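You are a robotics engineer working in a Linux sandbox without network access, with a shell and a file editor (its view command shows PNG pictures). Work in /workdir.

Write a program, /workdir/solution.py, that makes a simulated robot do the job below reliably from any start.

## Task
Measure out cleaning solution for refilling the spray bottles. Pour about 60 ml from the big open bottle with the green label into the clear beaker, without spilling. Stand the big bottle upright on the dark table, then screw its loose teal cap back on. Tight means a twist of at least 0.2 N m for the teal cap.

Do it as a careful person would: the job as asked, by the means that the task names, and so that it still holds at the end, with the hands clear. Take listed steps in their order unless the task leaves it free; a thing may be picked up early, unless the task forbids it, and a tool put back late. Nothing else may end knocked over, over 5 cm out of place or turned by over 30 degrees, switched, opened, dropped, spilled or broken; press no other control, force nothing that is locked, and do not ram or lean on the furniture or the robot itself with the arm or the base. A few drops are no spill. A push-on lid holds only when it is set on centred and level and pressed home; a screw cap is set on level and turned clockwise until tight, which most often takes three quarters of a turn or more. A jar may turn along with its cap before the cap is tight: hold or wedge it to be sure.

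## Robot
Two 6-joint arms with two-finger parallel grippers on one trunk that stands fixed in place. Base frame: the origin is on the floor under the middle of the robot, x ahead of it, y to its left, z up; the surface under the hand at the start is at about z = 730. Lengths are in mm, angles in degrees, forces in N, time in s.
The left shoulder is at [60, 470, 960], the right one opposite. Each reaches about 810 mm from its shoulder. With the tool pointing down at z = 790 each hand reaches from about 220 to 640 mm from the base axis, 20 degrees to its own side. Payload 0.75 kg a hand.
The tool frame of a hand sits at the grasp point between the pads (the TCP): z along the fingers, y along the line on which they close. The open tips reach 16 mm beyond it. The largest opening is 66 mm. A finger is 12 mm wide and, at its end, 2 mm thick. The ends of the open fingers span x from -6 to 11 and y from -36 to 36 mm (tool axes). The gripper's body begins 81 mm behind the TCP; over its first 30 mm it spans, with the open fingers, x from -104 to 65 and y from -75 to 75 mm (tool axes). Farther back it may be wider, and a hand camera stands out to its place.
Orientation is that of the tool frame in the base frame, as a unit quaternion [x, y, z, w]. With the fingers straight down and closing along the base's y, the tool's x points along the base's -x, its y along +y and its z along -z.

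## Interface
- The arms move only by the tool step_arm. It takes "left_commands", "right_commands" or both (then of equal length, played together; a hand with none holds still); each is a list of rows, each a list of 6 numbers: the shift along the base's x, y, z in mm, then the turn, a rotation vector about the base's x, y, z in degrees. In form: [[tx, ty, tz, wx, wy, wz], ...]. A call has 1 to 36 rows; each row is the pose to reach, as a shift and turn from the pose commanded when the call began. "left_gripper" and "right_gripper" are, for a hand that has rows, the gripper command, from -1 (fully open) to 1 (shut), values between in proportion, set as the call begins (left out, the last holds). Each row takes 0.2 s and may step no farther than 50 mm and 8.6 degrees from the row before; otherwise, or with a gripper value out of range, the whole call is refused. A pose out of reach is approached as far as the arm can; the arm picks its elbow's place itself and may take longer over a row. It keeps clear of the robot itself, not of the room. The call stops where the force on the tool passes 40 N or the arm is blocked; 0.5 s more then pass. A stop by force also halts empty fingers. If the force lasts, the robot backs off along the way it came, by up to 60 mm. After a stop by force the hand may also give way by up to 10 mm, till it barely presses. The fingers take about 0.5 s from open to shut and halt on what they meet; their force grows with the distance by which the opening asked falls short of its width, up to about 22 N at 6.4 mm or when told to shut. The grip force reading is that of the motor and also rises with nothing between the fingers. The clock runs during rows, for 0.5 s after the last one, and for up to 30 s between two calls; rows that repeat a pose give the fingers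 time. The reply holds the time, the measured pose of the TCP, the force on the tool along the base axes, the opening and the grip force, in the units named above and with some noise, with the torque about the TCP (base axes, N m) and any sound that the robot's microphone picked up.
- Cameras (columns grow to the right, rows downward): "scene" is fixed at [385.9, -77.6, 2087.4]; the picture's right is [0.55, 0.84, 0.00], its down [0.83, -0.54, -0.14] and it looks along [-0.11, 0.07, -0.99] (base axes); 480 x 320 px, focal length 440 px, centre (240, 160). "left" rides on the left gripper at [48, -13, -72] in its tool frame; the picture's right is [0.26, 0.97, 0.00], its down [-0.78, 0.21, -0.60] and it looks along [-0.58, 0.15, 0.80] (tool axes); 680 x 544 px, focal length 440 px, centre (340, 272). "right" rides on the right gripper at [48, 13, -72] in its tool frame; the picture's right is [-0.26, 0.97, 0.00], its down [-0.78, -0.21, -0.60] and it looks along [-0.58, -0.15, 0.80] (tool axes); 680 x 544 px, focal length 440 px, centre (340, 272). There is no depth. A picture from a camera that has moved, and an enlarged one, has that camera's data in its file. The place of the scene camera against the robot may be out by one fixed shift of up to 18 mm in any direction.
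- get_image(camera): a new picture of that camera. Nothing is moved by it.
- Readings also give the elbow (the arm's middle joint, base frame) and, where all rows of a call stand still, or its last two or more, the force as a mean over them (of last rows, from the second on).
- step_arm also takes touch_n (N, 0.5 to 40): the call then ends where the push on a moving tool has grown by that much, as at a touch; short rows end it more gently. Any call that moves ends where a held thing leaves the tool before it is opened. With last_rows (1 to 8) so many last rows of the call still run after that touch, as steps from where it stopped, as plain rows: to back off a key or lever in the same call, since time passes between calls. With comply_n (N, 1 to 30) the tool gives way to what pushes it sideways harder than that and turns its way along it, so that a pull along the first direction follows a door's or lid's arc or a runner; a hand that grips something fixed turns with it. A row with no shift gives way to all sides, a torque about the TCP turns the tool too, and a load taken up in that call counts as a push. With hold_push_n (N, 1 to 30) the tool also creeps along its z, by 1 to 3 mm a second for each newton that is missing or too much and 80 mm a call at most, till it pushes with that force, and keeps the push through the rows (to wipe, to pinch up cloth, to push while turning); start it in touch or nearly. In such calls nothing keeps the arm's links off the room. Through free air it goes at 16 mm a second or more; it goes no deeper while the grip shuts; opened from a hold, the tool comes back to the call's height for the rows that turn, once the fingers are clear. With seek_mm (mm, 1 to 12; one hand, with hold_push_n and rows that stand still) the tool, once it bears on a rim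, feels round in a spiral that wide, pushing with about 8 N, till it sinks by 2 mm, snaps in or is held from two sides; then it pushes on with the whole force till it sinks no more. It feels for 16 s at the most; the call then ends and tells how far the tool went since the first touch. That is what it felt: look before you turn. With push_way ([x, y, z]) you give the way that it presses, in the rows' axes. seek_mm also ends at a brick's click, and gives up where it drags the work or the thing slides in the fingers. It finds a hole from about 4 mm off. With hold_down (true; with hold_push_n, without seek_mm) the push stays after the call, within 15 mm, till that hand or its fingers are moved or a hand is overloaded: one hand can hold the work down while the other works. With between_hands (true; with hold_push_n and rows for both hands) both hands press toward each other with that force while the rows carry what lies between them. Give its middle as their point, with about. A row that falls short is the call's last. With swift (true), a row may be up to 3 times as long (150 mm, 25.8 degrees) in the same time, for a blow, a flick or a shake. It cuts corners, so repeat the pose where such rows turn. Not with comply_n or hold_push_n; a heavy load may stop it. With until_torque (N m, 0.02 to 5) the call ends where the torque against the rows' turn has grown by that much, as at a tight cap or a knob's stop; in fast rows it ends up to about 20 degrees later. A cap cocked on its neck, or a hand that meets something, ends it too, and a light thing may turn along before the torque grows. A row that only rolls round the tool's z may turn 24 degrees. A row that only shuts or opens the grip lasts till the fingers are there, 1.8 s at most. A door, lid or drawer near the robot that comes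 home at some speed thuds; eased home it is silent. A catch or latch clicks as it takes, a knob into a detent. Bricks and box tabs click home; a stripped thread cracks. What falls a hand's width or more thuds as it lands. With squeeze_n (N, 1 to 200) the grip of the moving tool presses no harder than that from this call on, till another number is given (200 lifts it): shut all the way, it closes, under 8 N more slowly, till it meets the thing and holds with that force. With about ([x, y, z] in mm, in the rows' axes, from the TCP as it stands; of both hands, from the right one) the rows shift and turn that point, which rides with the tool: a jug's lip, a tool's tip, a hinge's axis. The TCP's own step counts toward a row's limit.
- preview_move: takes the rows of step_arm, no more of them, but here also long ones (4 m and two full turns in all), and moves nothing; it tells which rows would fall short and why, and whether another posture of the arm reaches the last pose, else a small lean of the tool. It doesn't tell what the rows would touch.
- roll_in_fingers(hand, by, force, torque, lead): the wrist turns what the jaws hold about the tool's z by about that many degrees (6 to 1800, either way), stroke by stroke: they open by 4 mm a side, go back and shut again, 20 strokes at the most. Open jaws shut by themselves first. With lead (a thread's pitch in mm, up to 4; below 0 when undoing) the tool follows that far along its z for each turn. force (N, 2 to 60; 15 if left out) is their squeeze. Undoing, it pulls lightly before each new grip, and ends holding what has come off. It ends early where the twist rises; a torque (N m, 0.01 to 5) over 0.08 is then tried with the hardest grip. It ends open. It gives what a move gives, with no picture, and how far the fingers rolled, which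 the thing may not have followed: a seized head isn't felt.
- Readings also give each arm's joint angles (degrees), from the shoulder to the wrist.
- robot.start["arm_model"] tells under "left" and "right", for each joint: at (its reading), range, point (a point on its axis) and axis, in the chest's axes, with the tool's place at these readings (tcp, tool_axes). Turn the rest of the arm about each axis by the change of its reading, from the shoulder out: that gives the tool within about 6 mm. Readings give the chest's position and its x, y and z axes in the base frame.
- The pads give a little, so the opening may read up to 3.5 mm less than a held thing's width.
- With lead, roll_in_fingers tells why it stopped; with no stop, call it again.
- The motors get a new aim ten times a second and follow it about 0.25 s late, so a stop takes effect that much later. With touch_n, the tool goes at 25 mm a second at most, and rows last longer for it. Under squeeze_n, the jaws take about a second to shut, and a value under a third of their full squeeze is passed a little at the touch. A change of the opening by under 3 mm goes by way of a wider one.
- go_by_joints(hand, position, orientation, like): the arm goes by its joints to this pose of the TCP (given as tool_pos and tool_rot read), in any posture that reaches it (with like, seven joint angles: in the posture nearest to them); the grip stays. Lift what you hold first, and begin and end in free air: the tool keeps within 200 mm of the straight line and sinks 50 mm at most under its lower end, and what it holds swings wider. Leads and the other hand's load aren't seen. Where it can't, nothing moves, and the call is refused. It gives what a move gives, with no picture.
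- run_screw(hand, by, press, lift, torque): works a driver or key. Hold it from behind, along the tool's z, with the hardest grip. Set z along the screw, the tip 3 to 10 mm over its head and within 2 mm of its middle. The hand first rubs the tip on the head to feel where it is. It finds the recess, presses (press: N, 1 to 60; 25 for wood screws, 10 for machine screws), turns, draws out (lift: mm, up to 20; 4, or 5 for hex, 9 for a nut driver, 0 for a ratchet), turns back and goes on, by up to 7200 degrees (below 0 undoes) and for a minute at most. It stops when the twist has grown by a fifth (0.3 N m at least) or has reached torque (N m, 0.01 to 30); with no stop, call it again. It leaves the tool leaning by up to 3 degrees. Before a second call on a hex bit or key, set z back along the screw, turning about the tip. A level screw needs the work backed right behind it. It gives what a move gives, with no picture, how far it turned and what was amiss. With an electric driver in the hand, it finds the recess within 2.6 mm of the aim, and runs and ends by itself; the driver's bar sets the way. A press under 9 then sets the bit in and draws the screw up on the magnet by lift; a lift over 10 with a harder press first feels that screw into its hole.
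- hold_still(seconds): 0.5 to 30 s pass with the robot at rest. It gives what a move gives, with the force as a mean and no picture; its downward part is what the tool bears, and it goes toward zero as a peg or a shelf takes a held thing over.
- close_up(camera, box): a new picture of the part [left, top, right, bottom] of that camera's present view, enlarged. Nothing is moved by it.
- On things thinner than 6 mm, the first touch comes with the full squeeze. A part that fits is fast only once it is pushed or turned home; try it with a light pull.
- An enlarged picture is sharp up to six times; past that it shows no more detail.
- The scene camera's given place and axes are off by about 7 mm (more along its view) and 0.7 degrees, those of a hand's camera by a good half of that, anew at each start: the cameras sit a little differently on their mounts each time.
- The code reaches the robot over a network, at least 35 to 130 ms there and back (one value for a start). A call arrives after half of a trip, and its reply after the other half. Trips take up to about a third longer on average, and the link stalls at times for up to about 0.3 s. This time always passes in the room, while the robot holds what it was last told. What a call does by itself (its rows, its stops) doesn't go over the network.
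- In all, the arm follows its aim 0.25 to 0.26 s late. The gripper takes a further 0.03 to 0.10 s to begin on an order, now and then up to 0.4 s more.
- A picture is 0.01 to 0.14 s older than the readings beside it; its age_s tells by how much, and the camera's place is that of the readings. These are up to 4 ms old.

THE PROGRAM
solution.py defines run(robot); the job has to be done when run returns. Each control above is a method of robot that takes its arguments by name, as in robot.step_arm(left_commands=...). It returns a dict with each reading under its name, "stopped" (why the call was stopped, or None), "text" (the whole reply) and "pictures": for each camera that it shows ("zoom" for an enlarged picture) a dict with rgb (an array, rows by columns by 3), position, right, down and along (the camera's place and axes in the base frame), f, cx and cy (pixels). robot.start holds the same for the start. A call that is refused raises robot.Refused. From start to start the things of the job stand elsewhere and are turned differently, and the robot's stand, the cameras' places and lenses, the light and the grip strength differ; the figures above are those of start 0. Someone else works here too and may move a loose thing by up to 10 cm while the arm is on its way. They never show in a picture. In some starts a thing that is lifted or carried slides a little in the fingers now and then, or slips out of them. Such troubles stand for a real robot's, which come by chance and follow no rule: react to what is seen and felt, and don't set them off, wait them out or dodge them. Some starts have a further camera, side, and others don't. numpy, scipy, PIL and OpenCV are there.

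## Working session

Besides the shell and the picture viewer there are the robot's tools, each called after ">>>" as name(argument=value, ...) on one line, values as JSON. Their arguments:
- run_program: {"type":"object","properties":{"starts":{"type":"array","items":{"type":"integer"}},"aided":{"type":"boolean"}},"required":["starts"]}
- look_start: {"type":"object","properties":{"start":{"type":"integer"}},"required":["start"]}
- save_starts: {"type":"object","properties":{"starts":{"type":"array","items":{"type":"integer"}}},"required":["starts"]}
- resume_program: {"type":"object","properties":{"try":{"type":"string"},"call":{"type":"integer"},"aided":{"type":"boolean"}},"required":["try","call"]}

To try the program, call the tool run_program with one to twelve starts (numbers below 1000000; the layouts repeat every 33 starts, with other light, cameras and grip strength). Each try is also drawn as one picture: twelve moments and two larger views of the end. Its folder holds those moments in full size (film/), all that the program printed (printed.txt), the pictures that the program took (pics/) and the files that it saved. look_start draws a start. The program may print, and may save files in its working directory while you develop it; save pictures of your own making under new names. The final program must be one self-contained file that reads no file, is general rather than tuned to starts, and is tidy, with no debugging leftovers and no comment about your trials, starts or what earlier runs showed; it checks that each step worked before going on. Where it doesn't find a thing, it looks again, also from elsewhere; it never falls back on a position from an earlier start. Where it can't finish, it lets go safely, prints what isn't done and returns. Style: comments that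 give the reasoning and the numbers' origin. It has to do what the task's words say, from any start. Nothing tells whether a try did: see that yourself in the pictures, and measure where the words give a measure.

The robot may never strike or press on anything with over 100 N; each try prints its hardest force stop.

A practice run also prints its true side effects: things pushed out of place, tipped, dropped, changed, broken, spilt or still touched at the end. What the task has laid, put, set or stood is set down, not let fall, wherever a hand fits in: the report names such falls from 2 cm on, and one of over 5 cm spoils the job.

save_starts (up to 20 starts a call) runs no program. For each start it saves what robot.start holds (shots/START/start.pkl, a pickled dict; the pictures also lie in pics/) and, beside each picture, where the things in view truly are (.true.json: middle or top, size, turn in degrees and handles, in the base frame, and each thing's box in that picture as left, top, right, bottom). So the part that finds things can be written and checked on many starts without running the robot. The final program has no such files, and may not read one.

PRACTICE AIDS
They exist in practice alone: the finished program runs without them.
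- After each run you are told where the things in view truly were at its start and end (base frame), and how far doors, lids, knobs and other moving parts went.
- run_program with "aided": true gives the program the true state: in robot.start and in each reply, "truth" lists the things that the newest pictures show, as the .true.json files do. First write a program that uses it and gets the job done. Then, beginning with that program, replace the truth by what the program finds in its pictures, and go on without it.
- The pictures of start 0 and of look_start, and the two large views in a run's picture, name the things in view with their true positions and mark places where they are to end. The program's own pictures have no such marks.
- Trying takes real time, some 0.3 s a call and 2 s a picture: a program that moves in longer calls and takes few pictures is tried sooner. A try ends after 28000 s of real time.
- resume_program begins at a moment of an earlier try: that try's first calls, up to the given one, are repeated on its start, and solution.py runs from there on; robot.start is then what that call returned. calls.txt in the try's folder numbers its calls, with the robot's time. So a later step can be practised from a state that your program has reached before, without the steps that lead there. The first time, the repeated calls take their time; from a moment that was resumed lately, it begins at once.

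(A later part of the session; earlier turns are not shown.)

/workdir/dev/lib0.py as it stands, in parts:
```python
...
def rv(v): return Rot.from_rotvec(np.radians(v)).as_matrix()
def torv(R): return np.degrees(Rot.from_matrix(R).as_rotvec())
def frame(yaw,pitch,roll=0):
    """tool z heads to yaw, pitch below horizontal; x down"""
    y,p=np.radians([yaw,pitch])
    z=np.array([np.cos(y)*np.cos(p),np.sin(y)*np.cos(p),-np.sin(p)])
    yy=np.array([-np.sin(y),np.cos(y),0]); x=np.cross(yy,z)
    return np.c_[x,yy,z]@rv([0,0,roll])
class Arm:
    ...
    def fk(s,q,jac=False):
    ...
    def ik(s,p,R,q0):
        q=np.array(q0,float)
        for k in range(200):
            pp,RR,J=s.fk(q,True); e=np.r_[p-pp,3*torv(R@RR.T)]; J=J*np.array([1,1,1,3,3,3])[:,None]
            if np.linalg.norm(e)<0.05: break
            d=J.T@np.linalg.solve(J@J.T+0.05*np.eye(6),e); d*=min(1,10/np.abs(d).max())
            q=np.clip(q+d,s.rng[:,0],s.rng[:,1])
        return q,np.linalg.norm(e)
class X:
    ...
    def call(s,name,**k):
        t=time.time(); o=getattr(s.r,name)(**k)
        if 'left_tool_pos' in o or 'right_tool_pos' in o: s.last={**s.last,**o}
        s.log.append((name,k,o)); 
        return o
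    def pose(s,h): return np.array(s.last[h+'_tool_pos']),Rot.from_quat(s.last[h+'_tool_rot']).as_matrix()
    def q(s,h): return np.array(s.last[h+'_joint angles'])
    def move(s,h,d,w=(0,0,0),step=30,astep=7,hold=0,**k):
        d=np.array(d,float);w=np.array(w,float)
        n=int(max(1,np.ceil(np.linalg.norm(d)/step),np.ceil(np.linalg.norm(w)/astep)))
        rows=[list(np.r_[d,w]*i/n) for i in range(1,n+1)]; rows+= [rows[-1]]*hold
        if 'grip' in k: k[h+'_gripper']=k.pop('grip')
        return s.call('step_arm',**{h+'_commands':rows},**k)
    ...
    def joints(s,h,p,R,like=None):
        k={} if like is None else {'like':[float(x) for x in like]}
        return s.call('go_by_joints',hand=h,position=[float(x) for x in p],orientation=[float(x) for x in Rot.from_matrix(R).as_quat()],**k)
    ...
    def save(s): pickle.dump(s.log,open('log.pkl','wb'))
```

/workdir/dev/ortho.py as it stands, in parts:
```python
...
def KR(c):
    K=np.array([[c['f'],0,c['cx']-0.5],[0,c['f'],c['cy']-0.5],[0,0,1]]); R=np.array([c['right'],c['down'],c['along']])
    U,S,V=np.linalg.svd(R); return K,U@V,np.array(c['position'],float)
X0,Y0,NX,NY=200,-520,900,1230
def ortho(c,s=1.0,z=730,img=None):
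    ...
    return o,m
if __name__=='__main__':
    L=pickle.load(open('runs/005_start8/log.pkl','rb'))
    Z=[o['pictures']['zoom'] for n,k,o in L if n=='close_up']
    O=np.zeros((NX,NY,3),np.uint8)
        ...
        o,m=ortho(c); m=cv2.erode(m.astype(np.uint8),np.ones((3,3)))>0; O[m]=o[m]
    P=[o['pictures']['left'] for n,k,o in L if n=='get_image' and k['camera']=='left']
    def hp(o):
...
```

View /tmp/a.png

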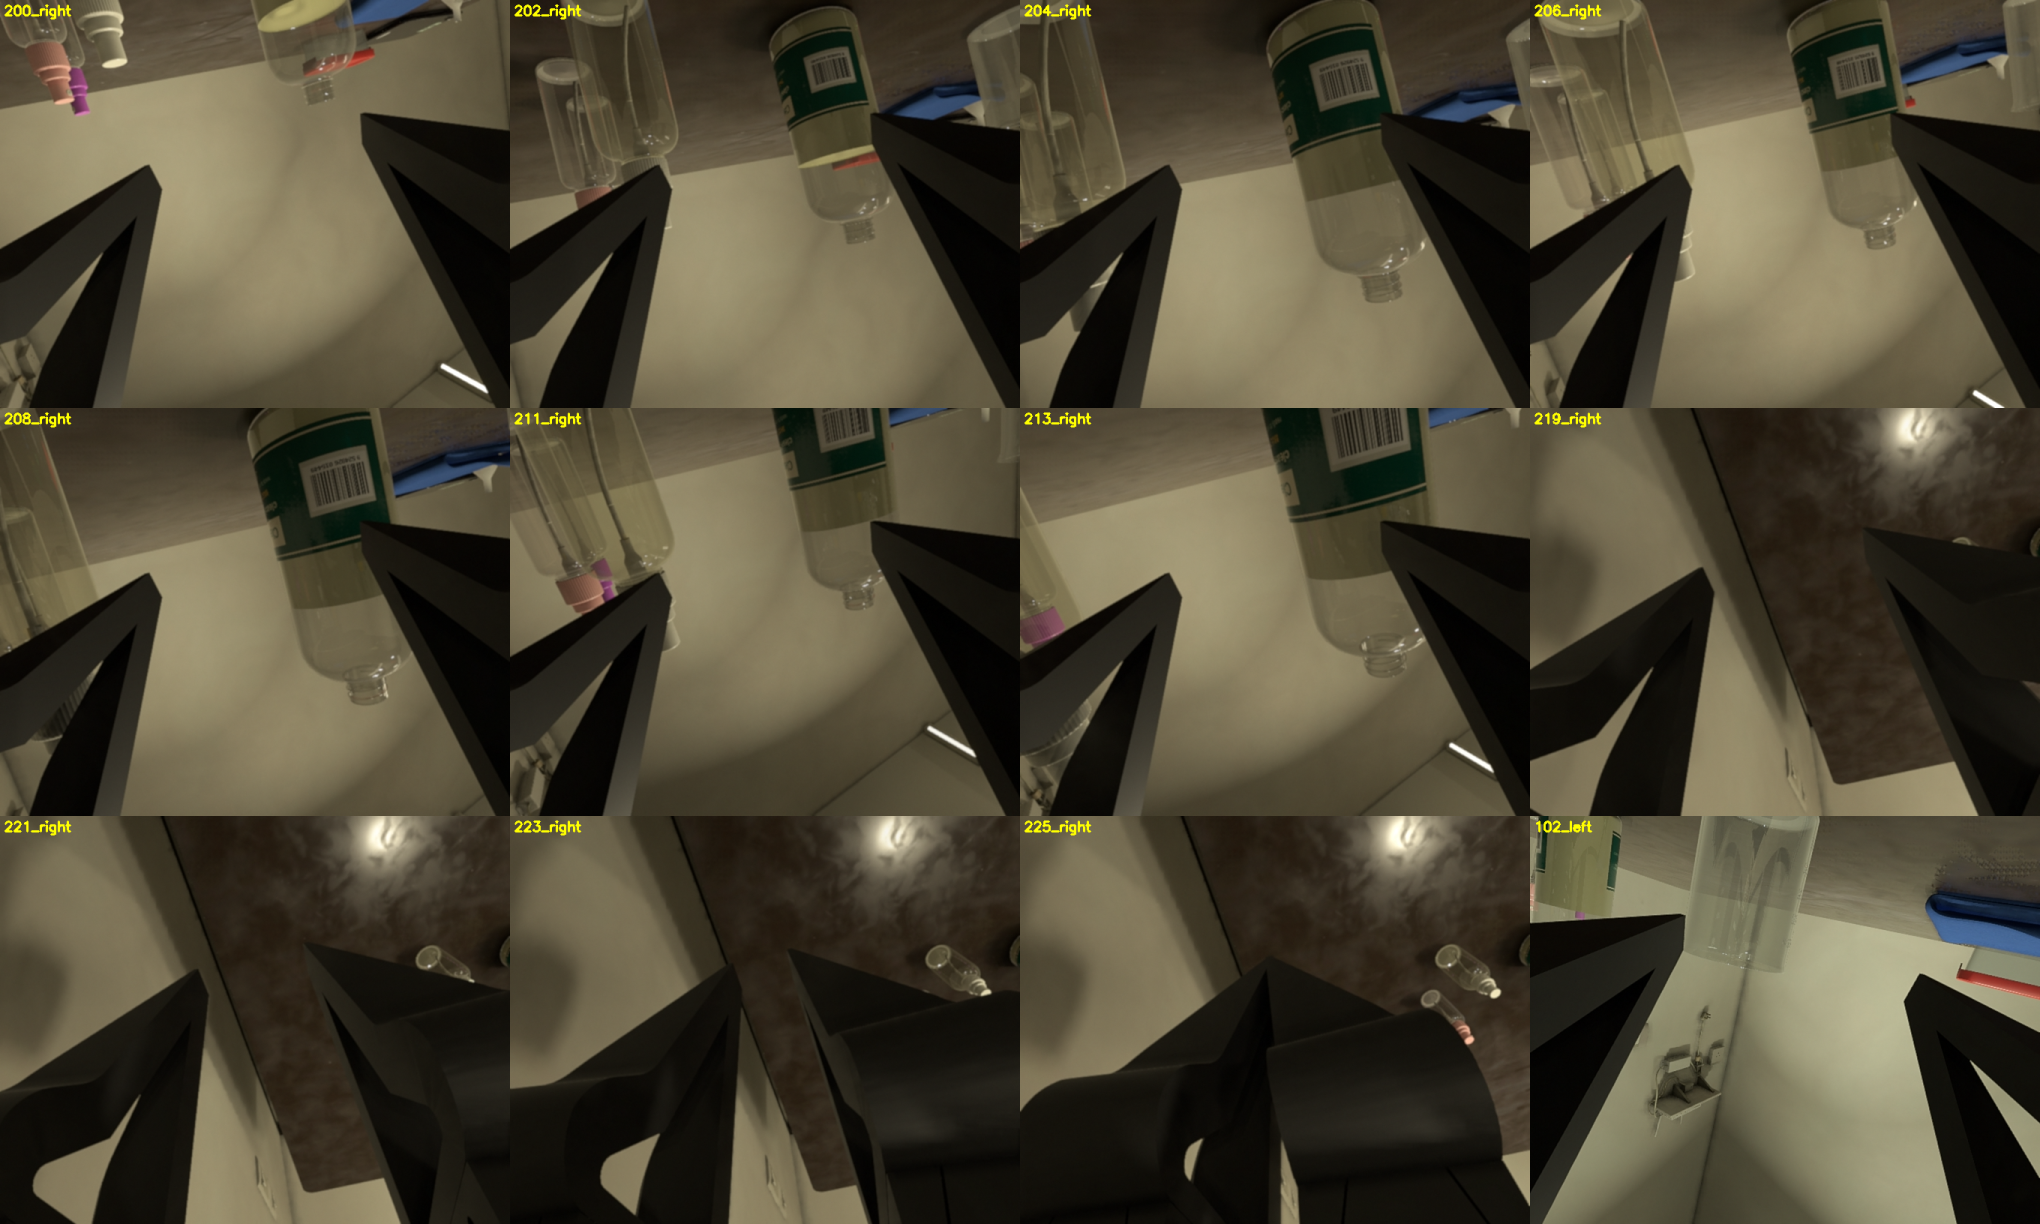

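```bash
cd /workdir; echo $PYTHONPATH; python3 dev/ortho.py && echo ok
```

```text
ok
```

View /tmp/a.png

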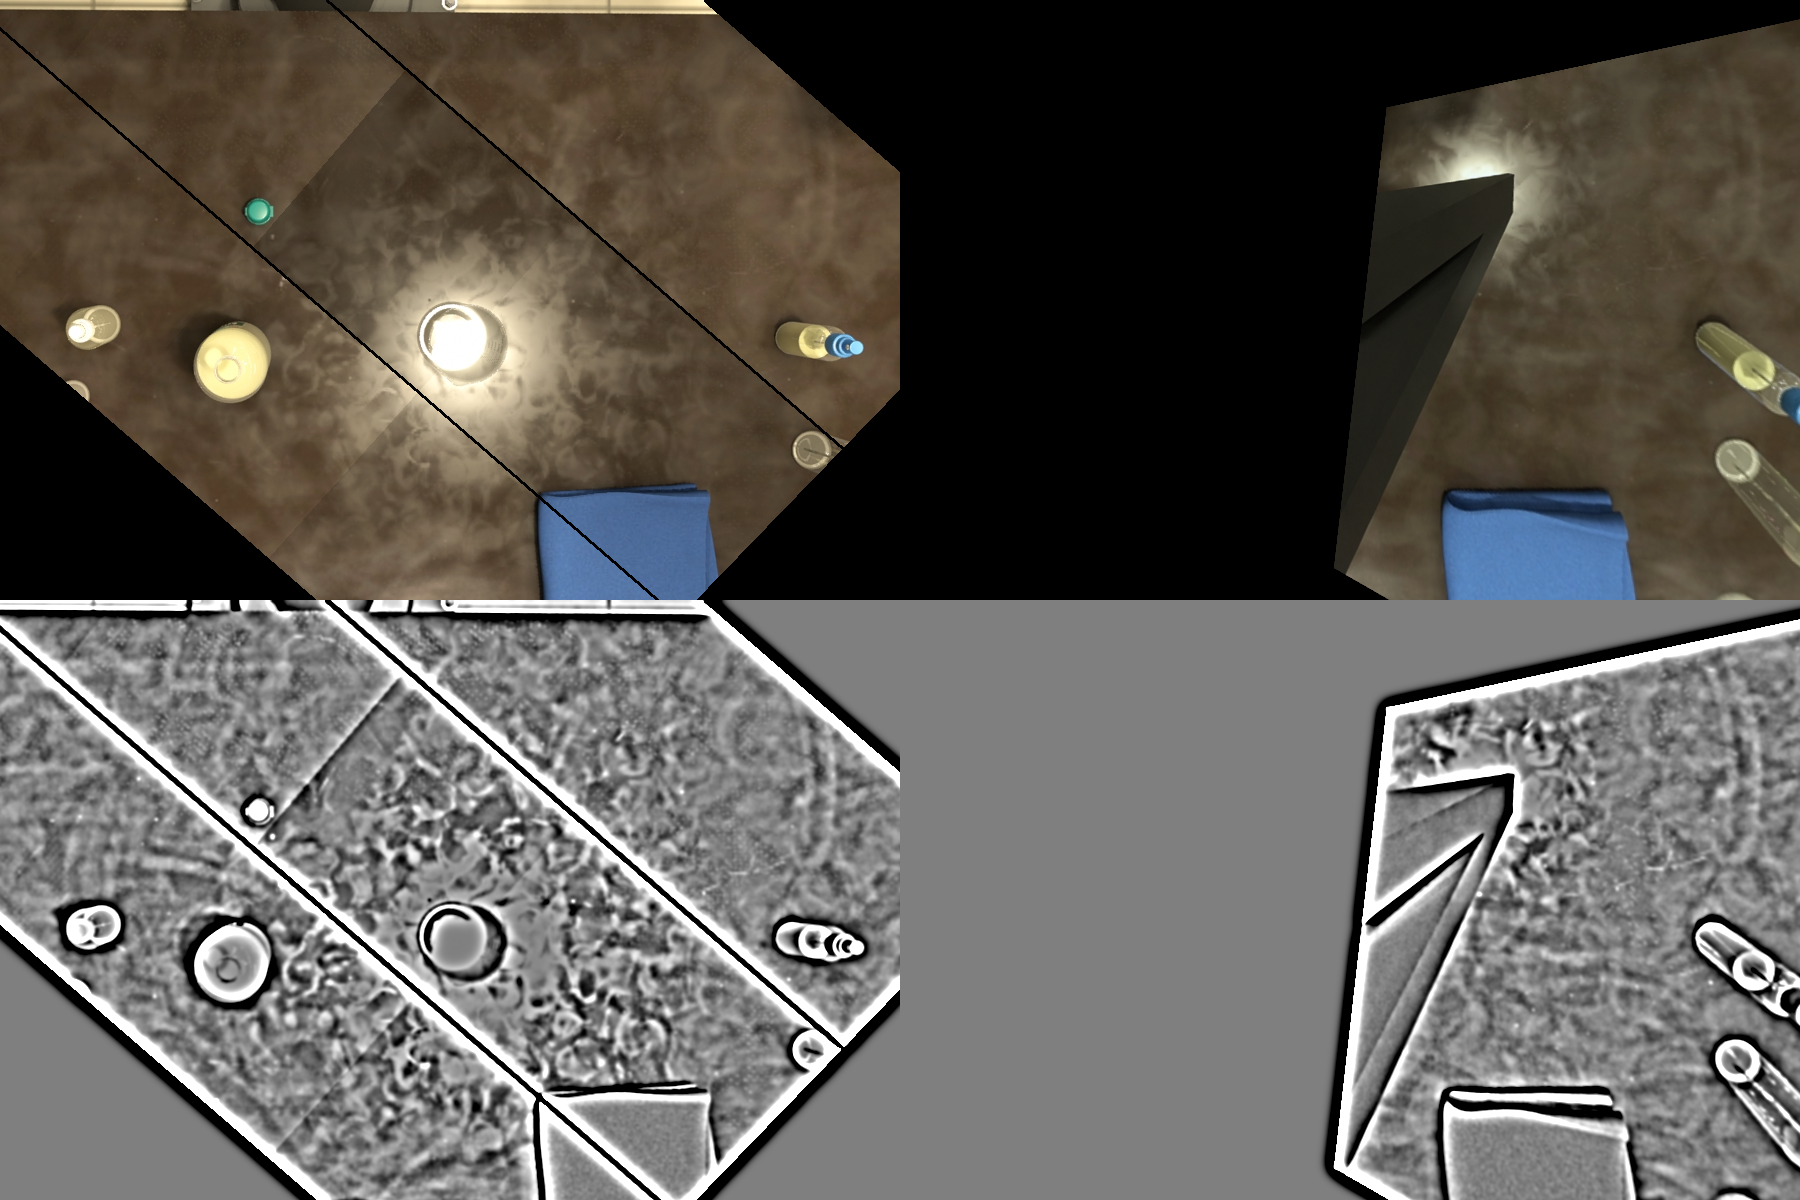

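```bash
cd /workdir; cat > dev/reg.py <<'E'
import pickle,numpy as np,cv2,time
from lib0 import *
from ortho import *
from scipy.optimize import least_squares
S=1.5
def band(c):
    o,m=ortho(c,S,img=cv2.GaussianBlur(c['rgb'].astype(np.float32).sum(2),(0,0),0.6)); m=cv2.erode(m.astype(np.uint8),np.ones((3,3))).astype(np.float32)
    g=np.log(o+10)*m
    bl=lambda a,s: cv2.GaussianBlur(a*m,(0,0),s)/(cv2.GaussianBlur(m,(0,0),s)+1e-6)
    b=bl(g,1.0)-bl(g,4)
    sd=np.sqrt(bl(b*b,5))
    good=(sd<0.05)*m
    return np.clip(b/(sd+0.002),-2.5,2.5)*good,good>0
def makemap(Z):
    A=0;N=0
    for c in Z:
        b,m=band(c); A=A+b; N=N+m
    return (A/np.maximum(N,1)).astype(np.float32),N>0
def setpose(c,R,p): return {**c,'right':R[0],'down':R[1],'along':R[2],'position':p}
def toW(px): return np.c_[X0+px[:,1]*S,Y0+px[:,0]*S,np.full(len(px),730.)]
def prj(K,R,p,W):
    d=(W-p)@R.T@K.T; return d[:,:2]/d[:,2:]
def match(c,M,Mm,search,h=16,step=14,thr=0.4):
    b,m=band(c); b=b.astype(np.float32); r=int(search/S); out=[]
    Mp=cv2.copyMakeBorder(M,r,r,r,r,cv2.BORDER_CONSTANT,value=0)
    K,R,p=KR(c)
    for y in range(h,b.shape[0]-h,step):
        for x in range(h,b.shape[1]-h,step):
            if m[y-h:y+h,x-h:x+h].mean()<0.8 or Mm[y-h:y+h,x-h:x+h].mean()<0.5: continue
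            t=cv2.matchTemplate(Mp[y-h:y+h+2*r,x-h:x+h+2*r],b[y-h:y+h,x-h:x+h],cv2.TM_CCORR)/(4*h*h)
            j,i=np.unravel_index(t.argmax(),t.shape)
            if min(i,j)==0 or max(i,j)==2*r: continue
            w=Mp[y-h+j:y+h+j,x-h+i:x+h+i]; n=t[j,i]/np.sqrt((w*w).mean()*(b[y-h:y+h,x-h:x+h]**2).mean()+1e-9)
            if n<thr: continue
            sub=lambda a,b,c:0.5*(a-c)/(a-2*b+c-1e-9)
            out.append([x-.5,y-.5,x-.5+i-r+sub(*t[j,i-1:i+2]),y-.5+j-r+sub(*t[j-1:j+2,i]),n])
    out=np.array(out).reshape(-1,5)
    return prj(K,R,p,toW(out[:,:2])),toW(out[:,2:4]),out
def register(c,M,Mm):
    K,R,p=KR(c); c0=c
    for search in(60,8,4):
        u,W,out=match(c,M,Mm,search)
        if len(u)<8: return None
        H,inl=cv2.findHomography(out[:,:2],out[:,2:4],cv2.RANSAC,2.0 if search>10 else 1.0)
        if H is None or inl.sum()<8: return None
        inl=inl.ravel()>0
        f=lambda v:(prj(K,R@rv(v[:3]),p+v[3:],W[inl])-u[inl]).ravel()
        s=least_squares(f,np.zeros(6),loss='soft_l1'); R=R@rv(s.x[:3]); p=p+s.x[3:]; c=setpose(c,R,p)
    return c,u[inl],W[inl],np.sqrt((s.fun**2).mean()),len(u)
if __name__=='__main__':
    L=pickle.load(open('runs/005_start8/log.pkl','rb'))
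    M,Mm=makemap([o['pictures']['zoom'] for n,k,o in L if n=='close_up'])
    res=[]
    for i,(n,k,o) in enumerate(L):
        if n!='get_image': continue
        h=k['camera']; c=o['pictures'][h]; t=time.time(); r=register(c,M,Mm); st=L[i-1][2]
        if r is None: print(h,'none'); continue
        K,R0,p0=KR(c); K,R,p=KR(r[0]); Rt=Rot.from_quat(st[h+'_tool_rot']).as_matrix()
        E=R.T@R0; tcp=p+E@(np.array(st[h+'_tool_pos'])-p0)
        print(h,len(r[1]),r[4],round(r[3],2),'dR',np.round(torv(E),1),'tool',np.round(Rt.T@torv(E),1),'dTCP',np.round(tcp-st[h+'_tool_pos'],1),np.round(st[h+'_joint angles']),round(time.time()-t,1))
        res.append((h,st,c,r))
    pickle.dump(res,open('/tmp/reg.pkl','wb'))
E
python3 dev/reg.py
```

```text
left 150 156 0.52 dR [-3.3  1.3 -0.3] tool [ 0.3 -3.5  0.8] dTCP [ 4.  11.  -6.3] [ 50.  49.   0.  36. -11. 111. -57.] 0.9
left 145 154 0.35 dR [-3.6 -0.6 -0.6] tool [ 3.  -1.7  1.2] dTCP [15.6 10.7 -3.3] [ 29.  35.   0.  42.  -4. 119.  10.] 0.9
left 182 183 0.33 dR [-3.4  0.2 -0.3] tool [ 3.2 -0.3  1.1] dTCP [11.6 13.7 -8.1] [ 43.  23.   0.  68. -11. 118.  38.] 0.9
left 150 155 0.48 dR [-3.4  0.7  0.5] tool [-1.7 -3.1  0.2] dTCP [ 4.3 13.4 -3.5] [ 36.  15.   0.  87.  -9.  94. -94.] 0.8
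left 304 319 0.38 dR [-3.7 -0.   0.1] tool [-0.8 -3.5  0.7] dTCP [ 7.9 10.8 -1.4] [ 27.  26.   0.  64.  -2. 106. -76.] 1.3
left 121 131 0.44 dR [-3.6 -0.1 -0.2] tool [ 3.2 -1.5 -0.3] dTCP [14.3  8.8 -0.5] [37. 19.  0. 72. -7. 86. 14.] 0.7
left 153 157 0.32 dR [-3.  -1.   0.1] tool [3.  1.1 0.4] dTCP [15.6 13.5 -2.1] [28.  7.  0. 83.  4. 99. 68.] 0.7
left 117 135 0.44 dR [-3.8 -0.5 -0.3] tool [ 0.2 -3.8  0.7] dTCP [11.6 10.6 -1.8] [ 22.  46.   0.  35.   0. 107. -56.] 0.9
left 234 243 0.39 dR [-3.4  0.8 -0.1] tool [ 3.3 -0.7  0.5] dTCP [10.3 10.5 -6.1] [ 50.  18.   0.  78. -14. 103.  26.] 1.2
left 146 156 0.36 dR [-3.2  0.1 -1. ] tool [ 3.2 -0.1  0.9] dTCP [13.7  9.6 -0.2] [ 46.  40.   0.  26.  -0. 112.  42.] 1.0
left 119 139 0.43 dR [-3.7 -0.7  1. ] tool [ 2.4 -3.  -0.5] dTCP [14.3  8.6 -1.3] [ 27.  22.   0.  84.   3.  82. -16.] 0.7
left 168 171 0.41 dR [-3.3  1.2  0.5] tool [ 2.3 -2.6 -0.6] dTCP [ 6.5  6.1 -1.8] [ 55.  24.   0.  76.  -0.  79. -13.] 0.8
left 312 329 0.34 dR [-3.7 -0.3  0. ] tool [-0.6 -3.7  0.1] dTCP [10.2  9.7 -0.4] [ 24.  17.   0.  72.   0.  92. -70.] 1.5
left 112 120 0.41 dR [-3.6 -0.6  0.3] tool [ 3.  -2.1 -0.5] dTCP [16.1  9.2  0.6] [28. 12.  0. 85. -1. 80.  4.] 0.9
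left 137 148 0.46 dR [-3.1  0.6  0.6] tool [ 3.  -0.2 -1.1] dTCP [13.3  7.9 -0.2] [52. 23.  0. 80. -5. 69. 40.] 0.7
left 294 304 0.4 dR [-3.5  0.7  0.8] tool [ 1.1 -3.5 -0.1] dTCP [ 5.6  6.8 -1.5] [ 45.  23.   0.  78.   4.  90. -40.] 1.4
left 133 140 0.55 dR [-3.8 -0.1  0.3] tool [ 2.3 -2.8  1.2] dTCP [11.2  9.7 -4.1] [ 30.  22.   0.  70.  -1. 117. -16.] 0.9
left 71 73 0.46 dR [-3.4 -0.8  0.6] tool [ 3.4  1.2 -0.3] dTCP [21.3 15.7 -0.8] [23. 31.  0. 66.  2. 88. 56.] 0.6
left 157 167 0.47 dR [-3.4  0.3 -0.7] tool [ 3.3 -0.6  0.8] dTCP [12.9  9.1 -2.5] [ 47.  44.   0.  30.  -4. 110.  32.] 0.8
left 113 121 0.56 dR [-3.6  0.   0.4] tool [ 2.7 -2.3  0.8] dTCP [13.1  6.9  0. ] [ 35.  43.   0.  45.  12. 108.  -4.] 0.7
left 124 138 0.37 dR [-3.8 -0.5 -0.4] tool [ 3.  -2.3  0.3] dTCP [15.8  9.5  1.7] [29. 23.  0. 58.  2. 95. -0.] 0.9
left 178 181 0.33 dR [-3.3 -0.5  0. ] tool [3.1 0.6 1.2] dTCP [13.4 14.6 -7.4] [ 34.  27.   0.  64.  -0. 119.  56.] 0.9
left none
left none
left none
left none
left none
left none
left none
left 93 100 0.4 dR [-3.1 -2.2 -0.2] tool [ 3.1 -2.2  0.3] dTCP [21.1 14.2  2.3] [ -0. -21.   0. 105.   0.  98.  -0.] 0.8
left 70 80 0.39 dR [-2.9 -1.9 -0.1] tool [ 2.9 -1.9  0.2] dTCP [22.5 12.9  3.1] [ -0. -21.   0. 105.   0.  98.  -0.] 0.9
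left 66 77 0.43 dR [-2.8 -1.8 -0.2] tool [ 2.8 -1.8  0.3] dTCP [23.7 12.3  3.4] [ -0. -21.   0. 105.   0.  98.  -0.] 1.0
left 87 101 0.43 dR [-3.3 -2.  -0.4] tool [ 3.3 -2.   0.5] dTCP [22.4 15.4  2.1] [ -0. -21.   0. 105.   0.  98.  -0.] 1.0
right 48 50 0.56 dR [ 4.   1.9 -0.9] tool [-4.   1.   1.8] dTCP [9.5 6.1 2.5] [33. 39.  0. 50.  2. 79. 23.] 0.5
right 58 59 0.4 dR [3.  2.8 0.2] tool [-1.9  3.7 -0.1] dTCP [11.9 10.   8.5] [ 33.  50.   0.  18.  -2. 111.  53.] 0.4
right 128 129 0.3 dR [ 3.6  1.9 -0.7] tool [-1.8  3.7 -0.3] dTCP [ 9.5 15.5 11. ] [ 21.  22.   0.  62.   8. 110.  60.] 0.8
right 130 131 0.36 dR [ 2.4  3.4 -0.4] tool [-1.1 -4.1  0.1] dTCP [10.6  9.2  9.2] [ 54.  38.   0.  38.  -1. 107. -77.] 0.9
right 141 166 0.37 dR [ 3.5  2.5 -0.1] tool [-3.2 -2.7  0.8] dTCP [11.6  7.   5.2] [ 34.  49.   0.  24.  -5.  98. -43.] 1.2
right 177 193 0.34 dR [ 3.5  2.8 -1.8] tool [-3.1 -2.9  2.4] dTCP [ 9.6 11.4  9.3] [ 36.   8.   0.  89.   4.  76. -46.] 1.4
right 66 66 0.47 dR [ 3.7  2.4 -1.3] tool [-4.5  0.6  0.8] dTCP [ 9.7 10.5  8.3] [30. 40.  0. 49. -1. 97.  4.] 0.5
right 199 216 0.33 dR [ 3.9  2.4 -1.6] tool [-3.4 -3.1  1.6] dTCP [9.9 9.8 8.9] [ 29.  24.   0.  70.  -0.  87. -46.] 1.2
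right 306 331 0.28 dR [ 3.3  3.2 -1.3] tool [-2.1 -4.   1.6] dTCP [ 9.6 10.9  7.9] [ 42.  14.   0.  76.   1.  87. -64.] 1.6
right 141 145 0.46 dR [ 3.9  2.1 -1.6] tool [-4.6 -0.4  0.8] dTCP [ 9.8 11.7 11.2] [27. 31.  0. 64.  8. 96. -4.] 0.8
right 208 233 0.36 dR [ 3.2  2.9 -1.5] tool [-4.1 -1.5  1.3] dTCP [ 6.  12.7  9.1] [ 41.   6.   0.  86.  -0.  90. -21.] 1.5
right 160 161 0.36 dR [ 3.   2.9 -0.1] tool [-3.   2.8 -1.1] dTCP [11.2 10.9 11.5] [ 40.  45.   0.  31.   4. 121.  39.] 0.9
right 127 130 0.52 dR [ 3.5  2.9 -2.3] tool [-2.6 -4.3 -0.4] dTCP [ 9.7 11.5  6.9] [ 37.  42.   0.  56. -17. 112. -66.] 0.7
right 140 142 0.42 dR [ 1.6  3.6 -2.1] tool [-3.7  2.5 -0.1] dTCP [ 6.2 11.9  4.3] [ 60.  37.   0.  61. -19. 108.  23.] 0.8
right 65 70 0.45 dR [ 3.2  2.5 -1.6] tool [-2.8  3.   1.4] dTCP [ 7.3 14.   8.3] [33. 23.  0. 70. -0. 89. 42.] 0.5
right 135 160 0.37 dR [ 2.   3.4 -0.8] tool [-2.9  2.7  1.1] dTCP [ 9.6 10.5  8.7] [55. 39.  0. 44.  0. 93. 38.] 1.0
right 290 300 0.38 dR [ 3.4  3.1 -1.6] tool [-3.3 -3.5  0.9] dTCP [ 9.  10.9  8.1] [ 40.  22.   0.  71.  -4.  96. -51.] 1.6
right 307 329 0.34 dR [3.6 2.9 0.1] tool [-0.4 -4.5  0.3] dTCP [14.   6.9  9.4] [ 34.  45.   0.  27.   4. 104. -89.] 1.6
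right 140 155 0.46 dR [ 2.9  3.  -1.7] tool [-4.1 -1.   1.8] dTCP [ 9.4 10.3  7.9] [ 44.  32.   0.  63.  -1.  84. -16.] 1.0
right 99 106 0.39 dR [ 2.8  3.7 -1.4] tool [-1.3 -4.6  0. ] dTCP [ 9.9 11.7  8.5] [ 50.  26.   0.  61.  -7. 108. -80.] 0.6
right 155 167 0.38 dR [ 2.9  3.5 -1.6] tool [-4.8  0.2 -0.1] dTCP [ 7.8 13.1  9.3] [ 47.  19.   0.  73.  -5. 108.  -2.] 1.1
right 96 107 0.55 dR [ 2.9  2.9 -2.5] tool [-4.2  1.1  2. ] dTCP [ 7.8 13.7  9.8] [42. 19.  0. 88.  3. 80. 12.] 0.9
right none
right none
right none
right none
right none
right none
right none
right 54 56 0.38 dR [ 4.5  0.7 -1. ] tool [-4.5  0.7  0.9] dTCP [ 9.7 19.6  9.5] [  0. -21.   0. 105.  -0.  97.   0.] 0.5
right 62 64 0.38 dR [ 4.3  0.4 -1. ] tool [-4.3  0.4  0.8] dTCP [ 7.5 21.   9.3] [  0. -21.   0. 105.   0.  98.   0.] 0.6
right 68 70 0.36 dR [ 4.3  0.3 -1. ] tool [-4.3  0.3  0.9] dTCP [ 6.8 21.3  9.4] [  0. -21.   0. 105.   0.  98.   0.] 0.7
right 78 83 0.4 dR [ 4.5  0.6 -1. ] tool [-4.5  0.6  0.8] dTCP [ 8.6 20.   8.9] [  0. -21.   0. 105.   0.  98.   0.] 0.6
```

```bash
cd /workdir; cat > dev/fit1.py <<'E'
import pickle,numpy as np,sys
from reg import *
np.set_printoptions(suppress=True,linewidth=200,precision=2)
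res=pickle.load(open('/tmp/reg.pkl','rb'))
st0=pickle.load(open('shots/8/start.pkl','rb'))
arms={h:Arm(st0['arm_model'][h],np.array(st0['chest position'])) for h in('left','right')}
J6=[0,1,3,4,5,6]
D=[]
for h,st,c,r in res:
    q=np.array(st[h+'_joint angles']); p=np.array(st[h+'_tool_pos']); Rt=Rot.from_quat(st[h+'_tool_rot']).as_matrix()
    pf,Rf,J=arms[h].fk(q,True)
    K,R0,p0=KR(c)
    D.append(dict(h=h,q=q,p=p,Rt=Rt,J=J[:,J6],pf=pf,Rf=Rf,K=K,R0=R0,p0=p0,u=r[1][::3],W=r[2][::3],reg=KR(r[0]),F=np.array(st[h+'_wrist_force']),T=np.array(st[h+'_torque'])))
print('fk resid',np.std([d['pf']-d['p'] for d in D],0),np.abs([torv(d['Rf']@d['Rt'].T) for d in D]).max(0))
def basis(d,kind):
    J=d['J']; B=[]
    if 'joint' in kind: B.append(J)
    if 'jrot' in kind: B.append(np.r_[0*J[:3],J[3:]])
    if 'jpos' in kind: B.append(np.r_[J[:3],0*J[3:]])
    if 'grav' in kind:
        tau=-(J[2]*180/np.pi+np.cross(J[3:].T,-100*d['Rt'][:,2])[:,2])/300
        B.append((J*tau)[:,1:5])
    if 'toolpos' in kind: B.append(np.r_[d['Rt'],np.zeros((3,3))])
    return np.hstack(B)
def run(kind):
    nb=basis(D[0],kind).shape[1]
    for d in D: d['B']=basis(d,kind)
    def cam(v,d):
        o=6+(nb+6)*(d['h']=='right'); e=d['B']@v[o:o+nb]; m=v[o+nb:o+nb+6]
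        E=rv(e[3:]); R=E@d['Rt']@rv(m[3:])@d['Rt'].T@d['R0'].T; p=d['p']+e[:3]+E@(d['p0']-d['p']+d['Rt']@m[:3])
        G=rv(v[3:6]); c=np.array([500,0,730.])
        return (G@R).T,c+G@(p-c)+v[:3]
    def f(v):
        r=[(prj(d['K'],*cam(v,d),d['W'])-d['u']).ravel() for d in D]
        pr=np.r_[[20]*3,[1]*3,([5]*nb+[4]*3+[.5]*3)*2]
        return np.r_[np.concatenate(r),v/pr*3]
    s=least_squares(f,np.zeros(6+2*(nb+6)))
    v=s.x; print(kind,'rms px',np.sqrt((s.fun**2).mean()).round(2)); print(' scene',v[:6]); print(' L',v[6:6+nb],v[6+nb:12+nb]); print(' R',v[12+nb:12+2*nb],v[12+2*nb:])
    e=[]
    for d in D:
        R,p=cam(v,d); E=d['reg'][1].T@R; e.append(np.r_[d['reg'][2]+E@(d['p']-d['p0'])-(p+d['p']-d['p0']),torv(E)])
    print(' resid sd',np.std(e,0)); return np.array(e)
for k in(['joint'],['jrot'],['jrot','jpos'],['joint','grav'],['jrot','jpos','grav']): e=run(k)
E
python3 dev/fit1.py
```

```text
fk resid [0.26 0.2  0.28] [0.13 0.13 0.18]
['joint'] rms px 1.07
 scene [ 8.86 21.02  7.46  0.11 -0.1   0.2 ]
 L [-0.49  0.6  -0.27  2.59 -1.93 -0.81] [-2.82 -3.82  6.35  0.07 -0.68 -0.25]
 R [-2.33  0.28 -0.15  4.08  0.82 -0.85] [ 5.69 -0.29 -1.27  0.07 -0.84  0.08]
 resid sd [2.18 2.29 1.02 0.33 0.31 0.11]
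['jrot'] rms px 1.9
 scene [11.94 13.83  6.38 -0.01 -0.17 -0.49]
 L [-1.53  0.23  0.23  2.83 -2.19 -0.9 ] [-5.   -5.46  8.23 -0.02 -0.27 -0.02]
 R [-1.76 -0.29 -0.29  4.22  1.29 -1.58] [ 4.32 -1.92 -2.77 -0.32 -0.51  0.64]
 resid sd [2.96 2.85 2.3  0.23 0.35 0.12]
['jrot', 'jpos'] rms px 0.99
 scene [ 8.31 20.3   9.59  0.12 -0.27  0.16]
 L [-0.54 -0.13 -0.13  2.81 -1.38 -0.77 -0.25  0.84 -0.17  1.43 -1.84 -0.02] [-4.1  -4.28  5.62  0.03 -0.49 -0.2 ]
 R [-2.12 -0.2  -0.2   4.31  1.37 -0.59 -2.24  0.47 -0.07  3.54  0.55  0.  ] [ 4.44  0.5  -1.92  0.16 -0.63  0.01]
 resid sd [2.02 1.64 1.07 0.25 0.25 0.11]
['joint', 'grav'] rms px 1.02
 scene [10.33 20.88  1.48  0.13  0.05  0.17]
 L [-0.38 -0.77  0.96  2.58 -1.88 -0.64  0.37 -0.74  0.53 -0.25] [-3.17 -4.16  4.17  0.03 -0.61 -0.21]
 R [-2.18 -1.28  1.15  4.06  0.79 -0.75  0.45 -0.73  0.31 -0.46] [ 4.47 -0.49 -3.69  0.02 -0.64  0.09]
 resid sd [2.34 2.26 1.24 0.29 0.35 0.1 ]
['jrot', 'jpos', 'grav'] rms px 0.94
 scene [ 9.56 20.39  5.98  0.12 -0.2   0.14]
 L [-0.46  0.18  0.18  2.79 -1.28 -0.67 -0.14  0.11  1.19  1.46 -1.82 -0.02  0.17 -1.1   0.71  0.28] [-4.09 -4.38  4.08  0.02 -0.47 -0.2 ]
 R [-1.98 -0.56 -0.56  4.27  1.46 -0.46 -2.12 -1.82  1.33  3.46 -0.28 -0.01  0.68 -0.52  1.91  0.54] [ 4.26  0.32 -0.6   0.13 -0.57 -0.01]
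 resid sd [2.43 1.8  1.3  0.27 0.34 0.1 ]
```

```bash
cd /workdir
cat > solution.py <<'E'
import sys; sys.path.insert(0,'/workdir/dev')
from lib0 import *
def run(robot):
    x=X(robot); x.data=[]
    try: go(x)
    finally: x.save(); pickle.dump(x.data,open('data.pkl','wb'))
def go(x):
    rng=np.random.default_rng(0); h='right'; A=x.arm[h]
    x.joints('left',[300,470,1100],frame(0,90))
    for p,R,q0 in(([400,-120,960],frame(45,90),[45,20,0,70,0,90,0]),([470,-60,960],frame(45,10),[45,20,0,130,0,-40,0])):
        qc,e=A.ik(np.array(p),R,q0); x.joints(h,p,R,qc); q1=qc.copy()
        x.data.append(('j',qc.copy(),x.last))
        for i in range(45):
            amp=[2.5,1.5,0.8][i%3]
            qn=q1+rng.uniform(-1,1,7)*amp*np.array([.6,1,0,.8,.8,.8,.6]) if i%5!=4 else qc
            p0,R0=A.fk(qc); p1,R1=A.fk(qn)
            x.move(h,p1-p0,torv(R1@R0.T),step=25,hold=[0,2][i%2]); qc=qn
            x.data.append(('m',qc.copy(),x.last))
E
```

```text
(no output)
```

>>> run_program(starts=[8,21])

```text
start 8: the program ran to its end; ended at 96 s after 93 calls; force stops 0; side effects: none; picture: runs/006_start8/film.png
truly, at the start (base frame, mm): solution bottle middle [540.0, -95.0, 808.0], turned 31.0 degrees; lab beaker middle [523.0, 115.0, 777.0], turned 165.0 degrees; dark table top [650.0, 92.0, 730.0], turned -180.0 degrees; white spray button middle [512.0, -231.0, 839.0], slid to -0.0 (shut 0.0, open 5.0); white spray head middle [512.0, -231.0, 807.0], turned 70.0 degrees; flip lid of the solution bottle middle [400.0, -76.0, 750.0], turned to -0.0 degrees (shut 0.0, open 150.0); teal cap middle [400.0, -76.0, 740.0], turned -180.0 degrees; pink spray button middle [583.0, -258.0, 837.0], slid to -0.0 (shut 0.0, open 5.0); white-topped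 spray bottle middle [512.0, -231.0, 777.0], turned 70.0 degrees; pink spray head middle [583.0, -258.0, 805.0], turned -140.0 degrees; dip tube of the white head middle [511.0, -227.0, 756.0], turned to -0.1 degrees (shut -32.0, open 32.0); purple spray button middle [639.0, -249.0, 837.0], slid to -0.0 (shut 0.0, open 5.0); pink-topped spray bottle middle [583.0, -258.0, 776.0], turned -140.0 degrees; purple spray head middle [639.0, -249.0, 805.0], turned -30.0 degrees
truly, at the end (base frame, mm): solution bottle middle [540.0, -95.0, 808.0], turned 31.0 degrees; lab beaker middle [523.0, 115.0, 777.0], turned 165.0 degrees; dark table top [650.0, 92.0, 730.0], turned -180.0 degrees; white spray button middle [512.0, -231.0, 839.0], slid to -0.0 (shut 0.0, open 5.0); white spray head middle [512.0, -231.0, 807.0], turned 70.0 degrees; flip lid of the solution bottle middle [400.0, -76.0, 750.0], turned to -0.0 degrees (shut 0.0, open 150.0); teal cap middle [400.0, -76.0, 740.0], turned -180.0 degrees; white-topped spray bottle middle [512.0, -231.0, 777.0], turned 70.0 degrees; pink-topped spray bottle middle [583.0, -258.0, 776.0], turned -140.0 degrees; blue spray button middle [520.0, 450.0, 837.0], slid to -0.0 (shut 0.0, open 5.0); blue spray head middle [520.0, 450.0, 805.0], turned 0.0 degrees; blue-topped spray bottle middle [520.0, 450.0, 776.0], turned 0.0 degrees
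truly, parts that move: white spray button slides from 0 (shut) to 5 (open) mm: -0 at the start, -0 to -0 on the way, -0 at the end; flip lid of the solution bottle turns from 0 (shut) to 150 (open) degrees: -0 at the start, -0 to -0 on the way, -0 at the end; pink spray button slides from 0 (shut) to 5 (open) mm: -0 at the start, -0 to -0 on the way, -0 at the end; dip tube of the white head turns from -32 (shut) to 32 (open) degrees: -0.1 at the start, -0.1 to -0.1 on the way, -0.1 at the end; purple spray button slides from 0 (shut) to 5 (open) mm: -0 at the start, -0 to -0 on the way, -0 at the end; blue spray button slides from 0 (shut) to 5 (open) mm: -0 at the start, -0 to -0 on the way, -0 at the end; dip tube of the purple head turns from -32 (shut) to 32 (open) degrees: -0.1 at the start, -0.1 to -0.1 on the way, -0.1 at the end

start 21: the program ran to its end; ended at 103 s after 93 calls; force stops 0; side effects: none; picture: runs/006_start21/film.png
truly, at the start (base frame, mm): solution bottle middle [405.0, -54.0, 808.0], turned -172.0 degrees; lab beaker middle [293.0, 114.0, 777.0], turned -128.0 degrees; dark table top [650.0, 92.0, 730.0], turned -180.0 degrees; flip lid of the solution bottle middle [274.0, -200.0, 750.0], turned to -0.0 degrees (shut 0.0, open 150.0); teal cap middle [274.0, -200.0, 740.0], turned -180.0 degrees; white spray button middle [387.0, -355.0, 839.0], slid to -0.0 (shut 0.0, open 5.0); white spray head middle [387.0, -355.0, 807.0], turned 70.0 degrees; white-topped spray bottle middle [387.0, -355.0, 777.0], turned 70.0 degrees; dip tube of the white head middle [386.0, -351.0, 756.0], turned to -0.1 degrees (shut -32.0, open 32.0); blue spray head middle [520.0, 450.0, 805.0], turned 0.0 degrees
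truly, at the end (base frame, mm): solution bottle middle [406.0, -54.0, 808.0], turned -172.0 degrees; lab beaker middle [293.0, 114.0, 777.0], turned -128.0 degrees; dark table top [650.0, 92.0, 730.0], turned -180.0 degrees; blue spray head middle [520.0, 450.0, 805.0], turned 0.0 degrees; blue-topped spray bottle middle [520.0, 450.0, 776.0], turned 0.0 degrees; green spray button middle [630.0, 470.0, 839.0], slid to -0.0 (shut 0.0, open 5.0); green spray head middle [630.0, 470.0, 807.0], turned -120.0 degrees; sponge middle [540.0, 620.0, 746.0]
truly, parts that move: flip lid of the solution bottle turns from 0 (shut) to 150 (open) degrees: -0 at the start, -0 to -0 on the way, -0 at the end; white spray button slides from 0 (shut) to 5 (open) mm: -0 at the start, -0 to -0 on the way, -0 at the end; dip tube of the white head turns from -32 (shut) to 32 (open) degrees: -0.1 at the start, -0.1 to -0.1 on the way, -0.1 at the end; green spray button slides from 0 (shut) to 5 (open) mm: -0 at the start, -0 to -0 on the way, -0 at the end
```

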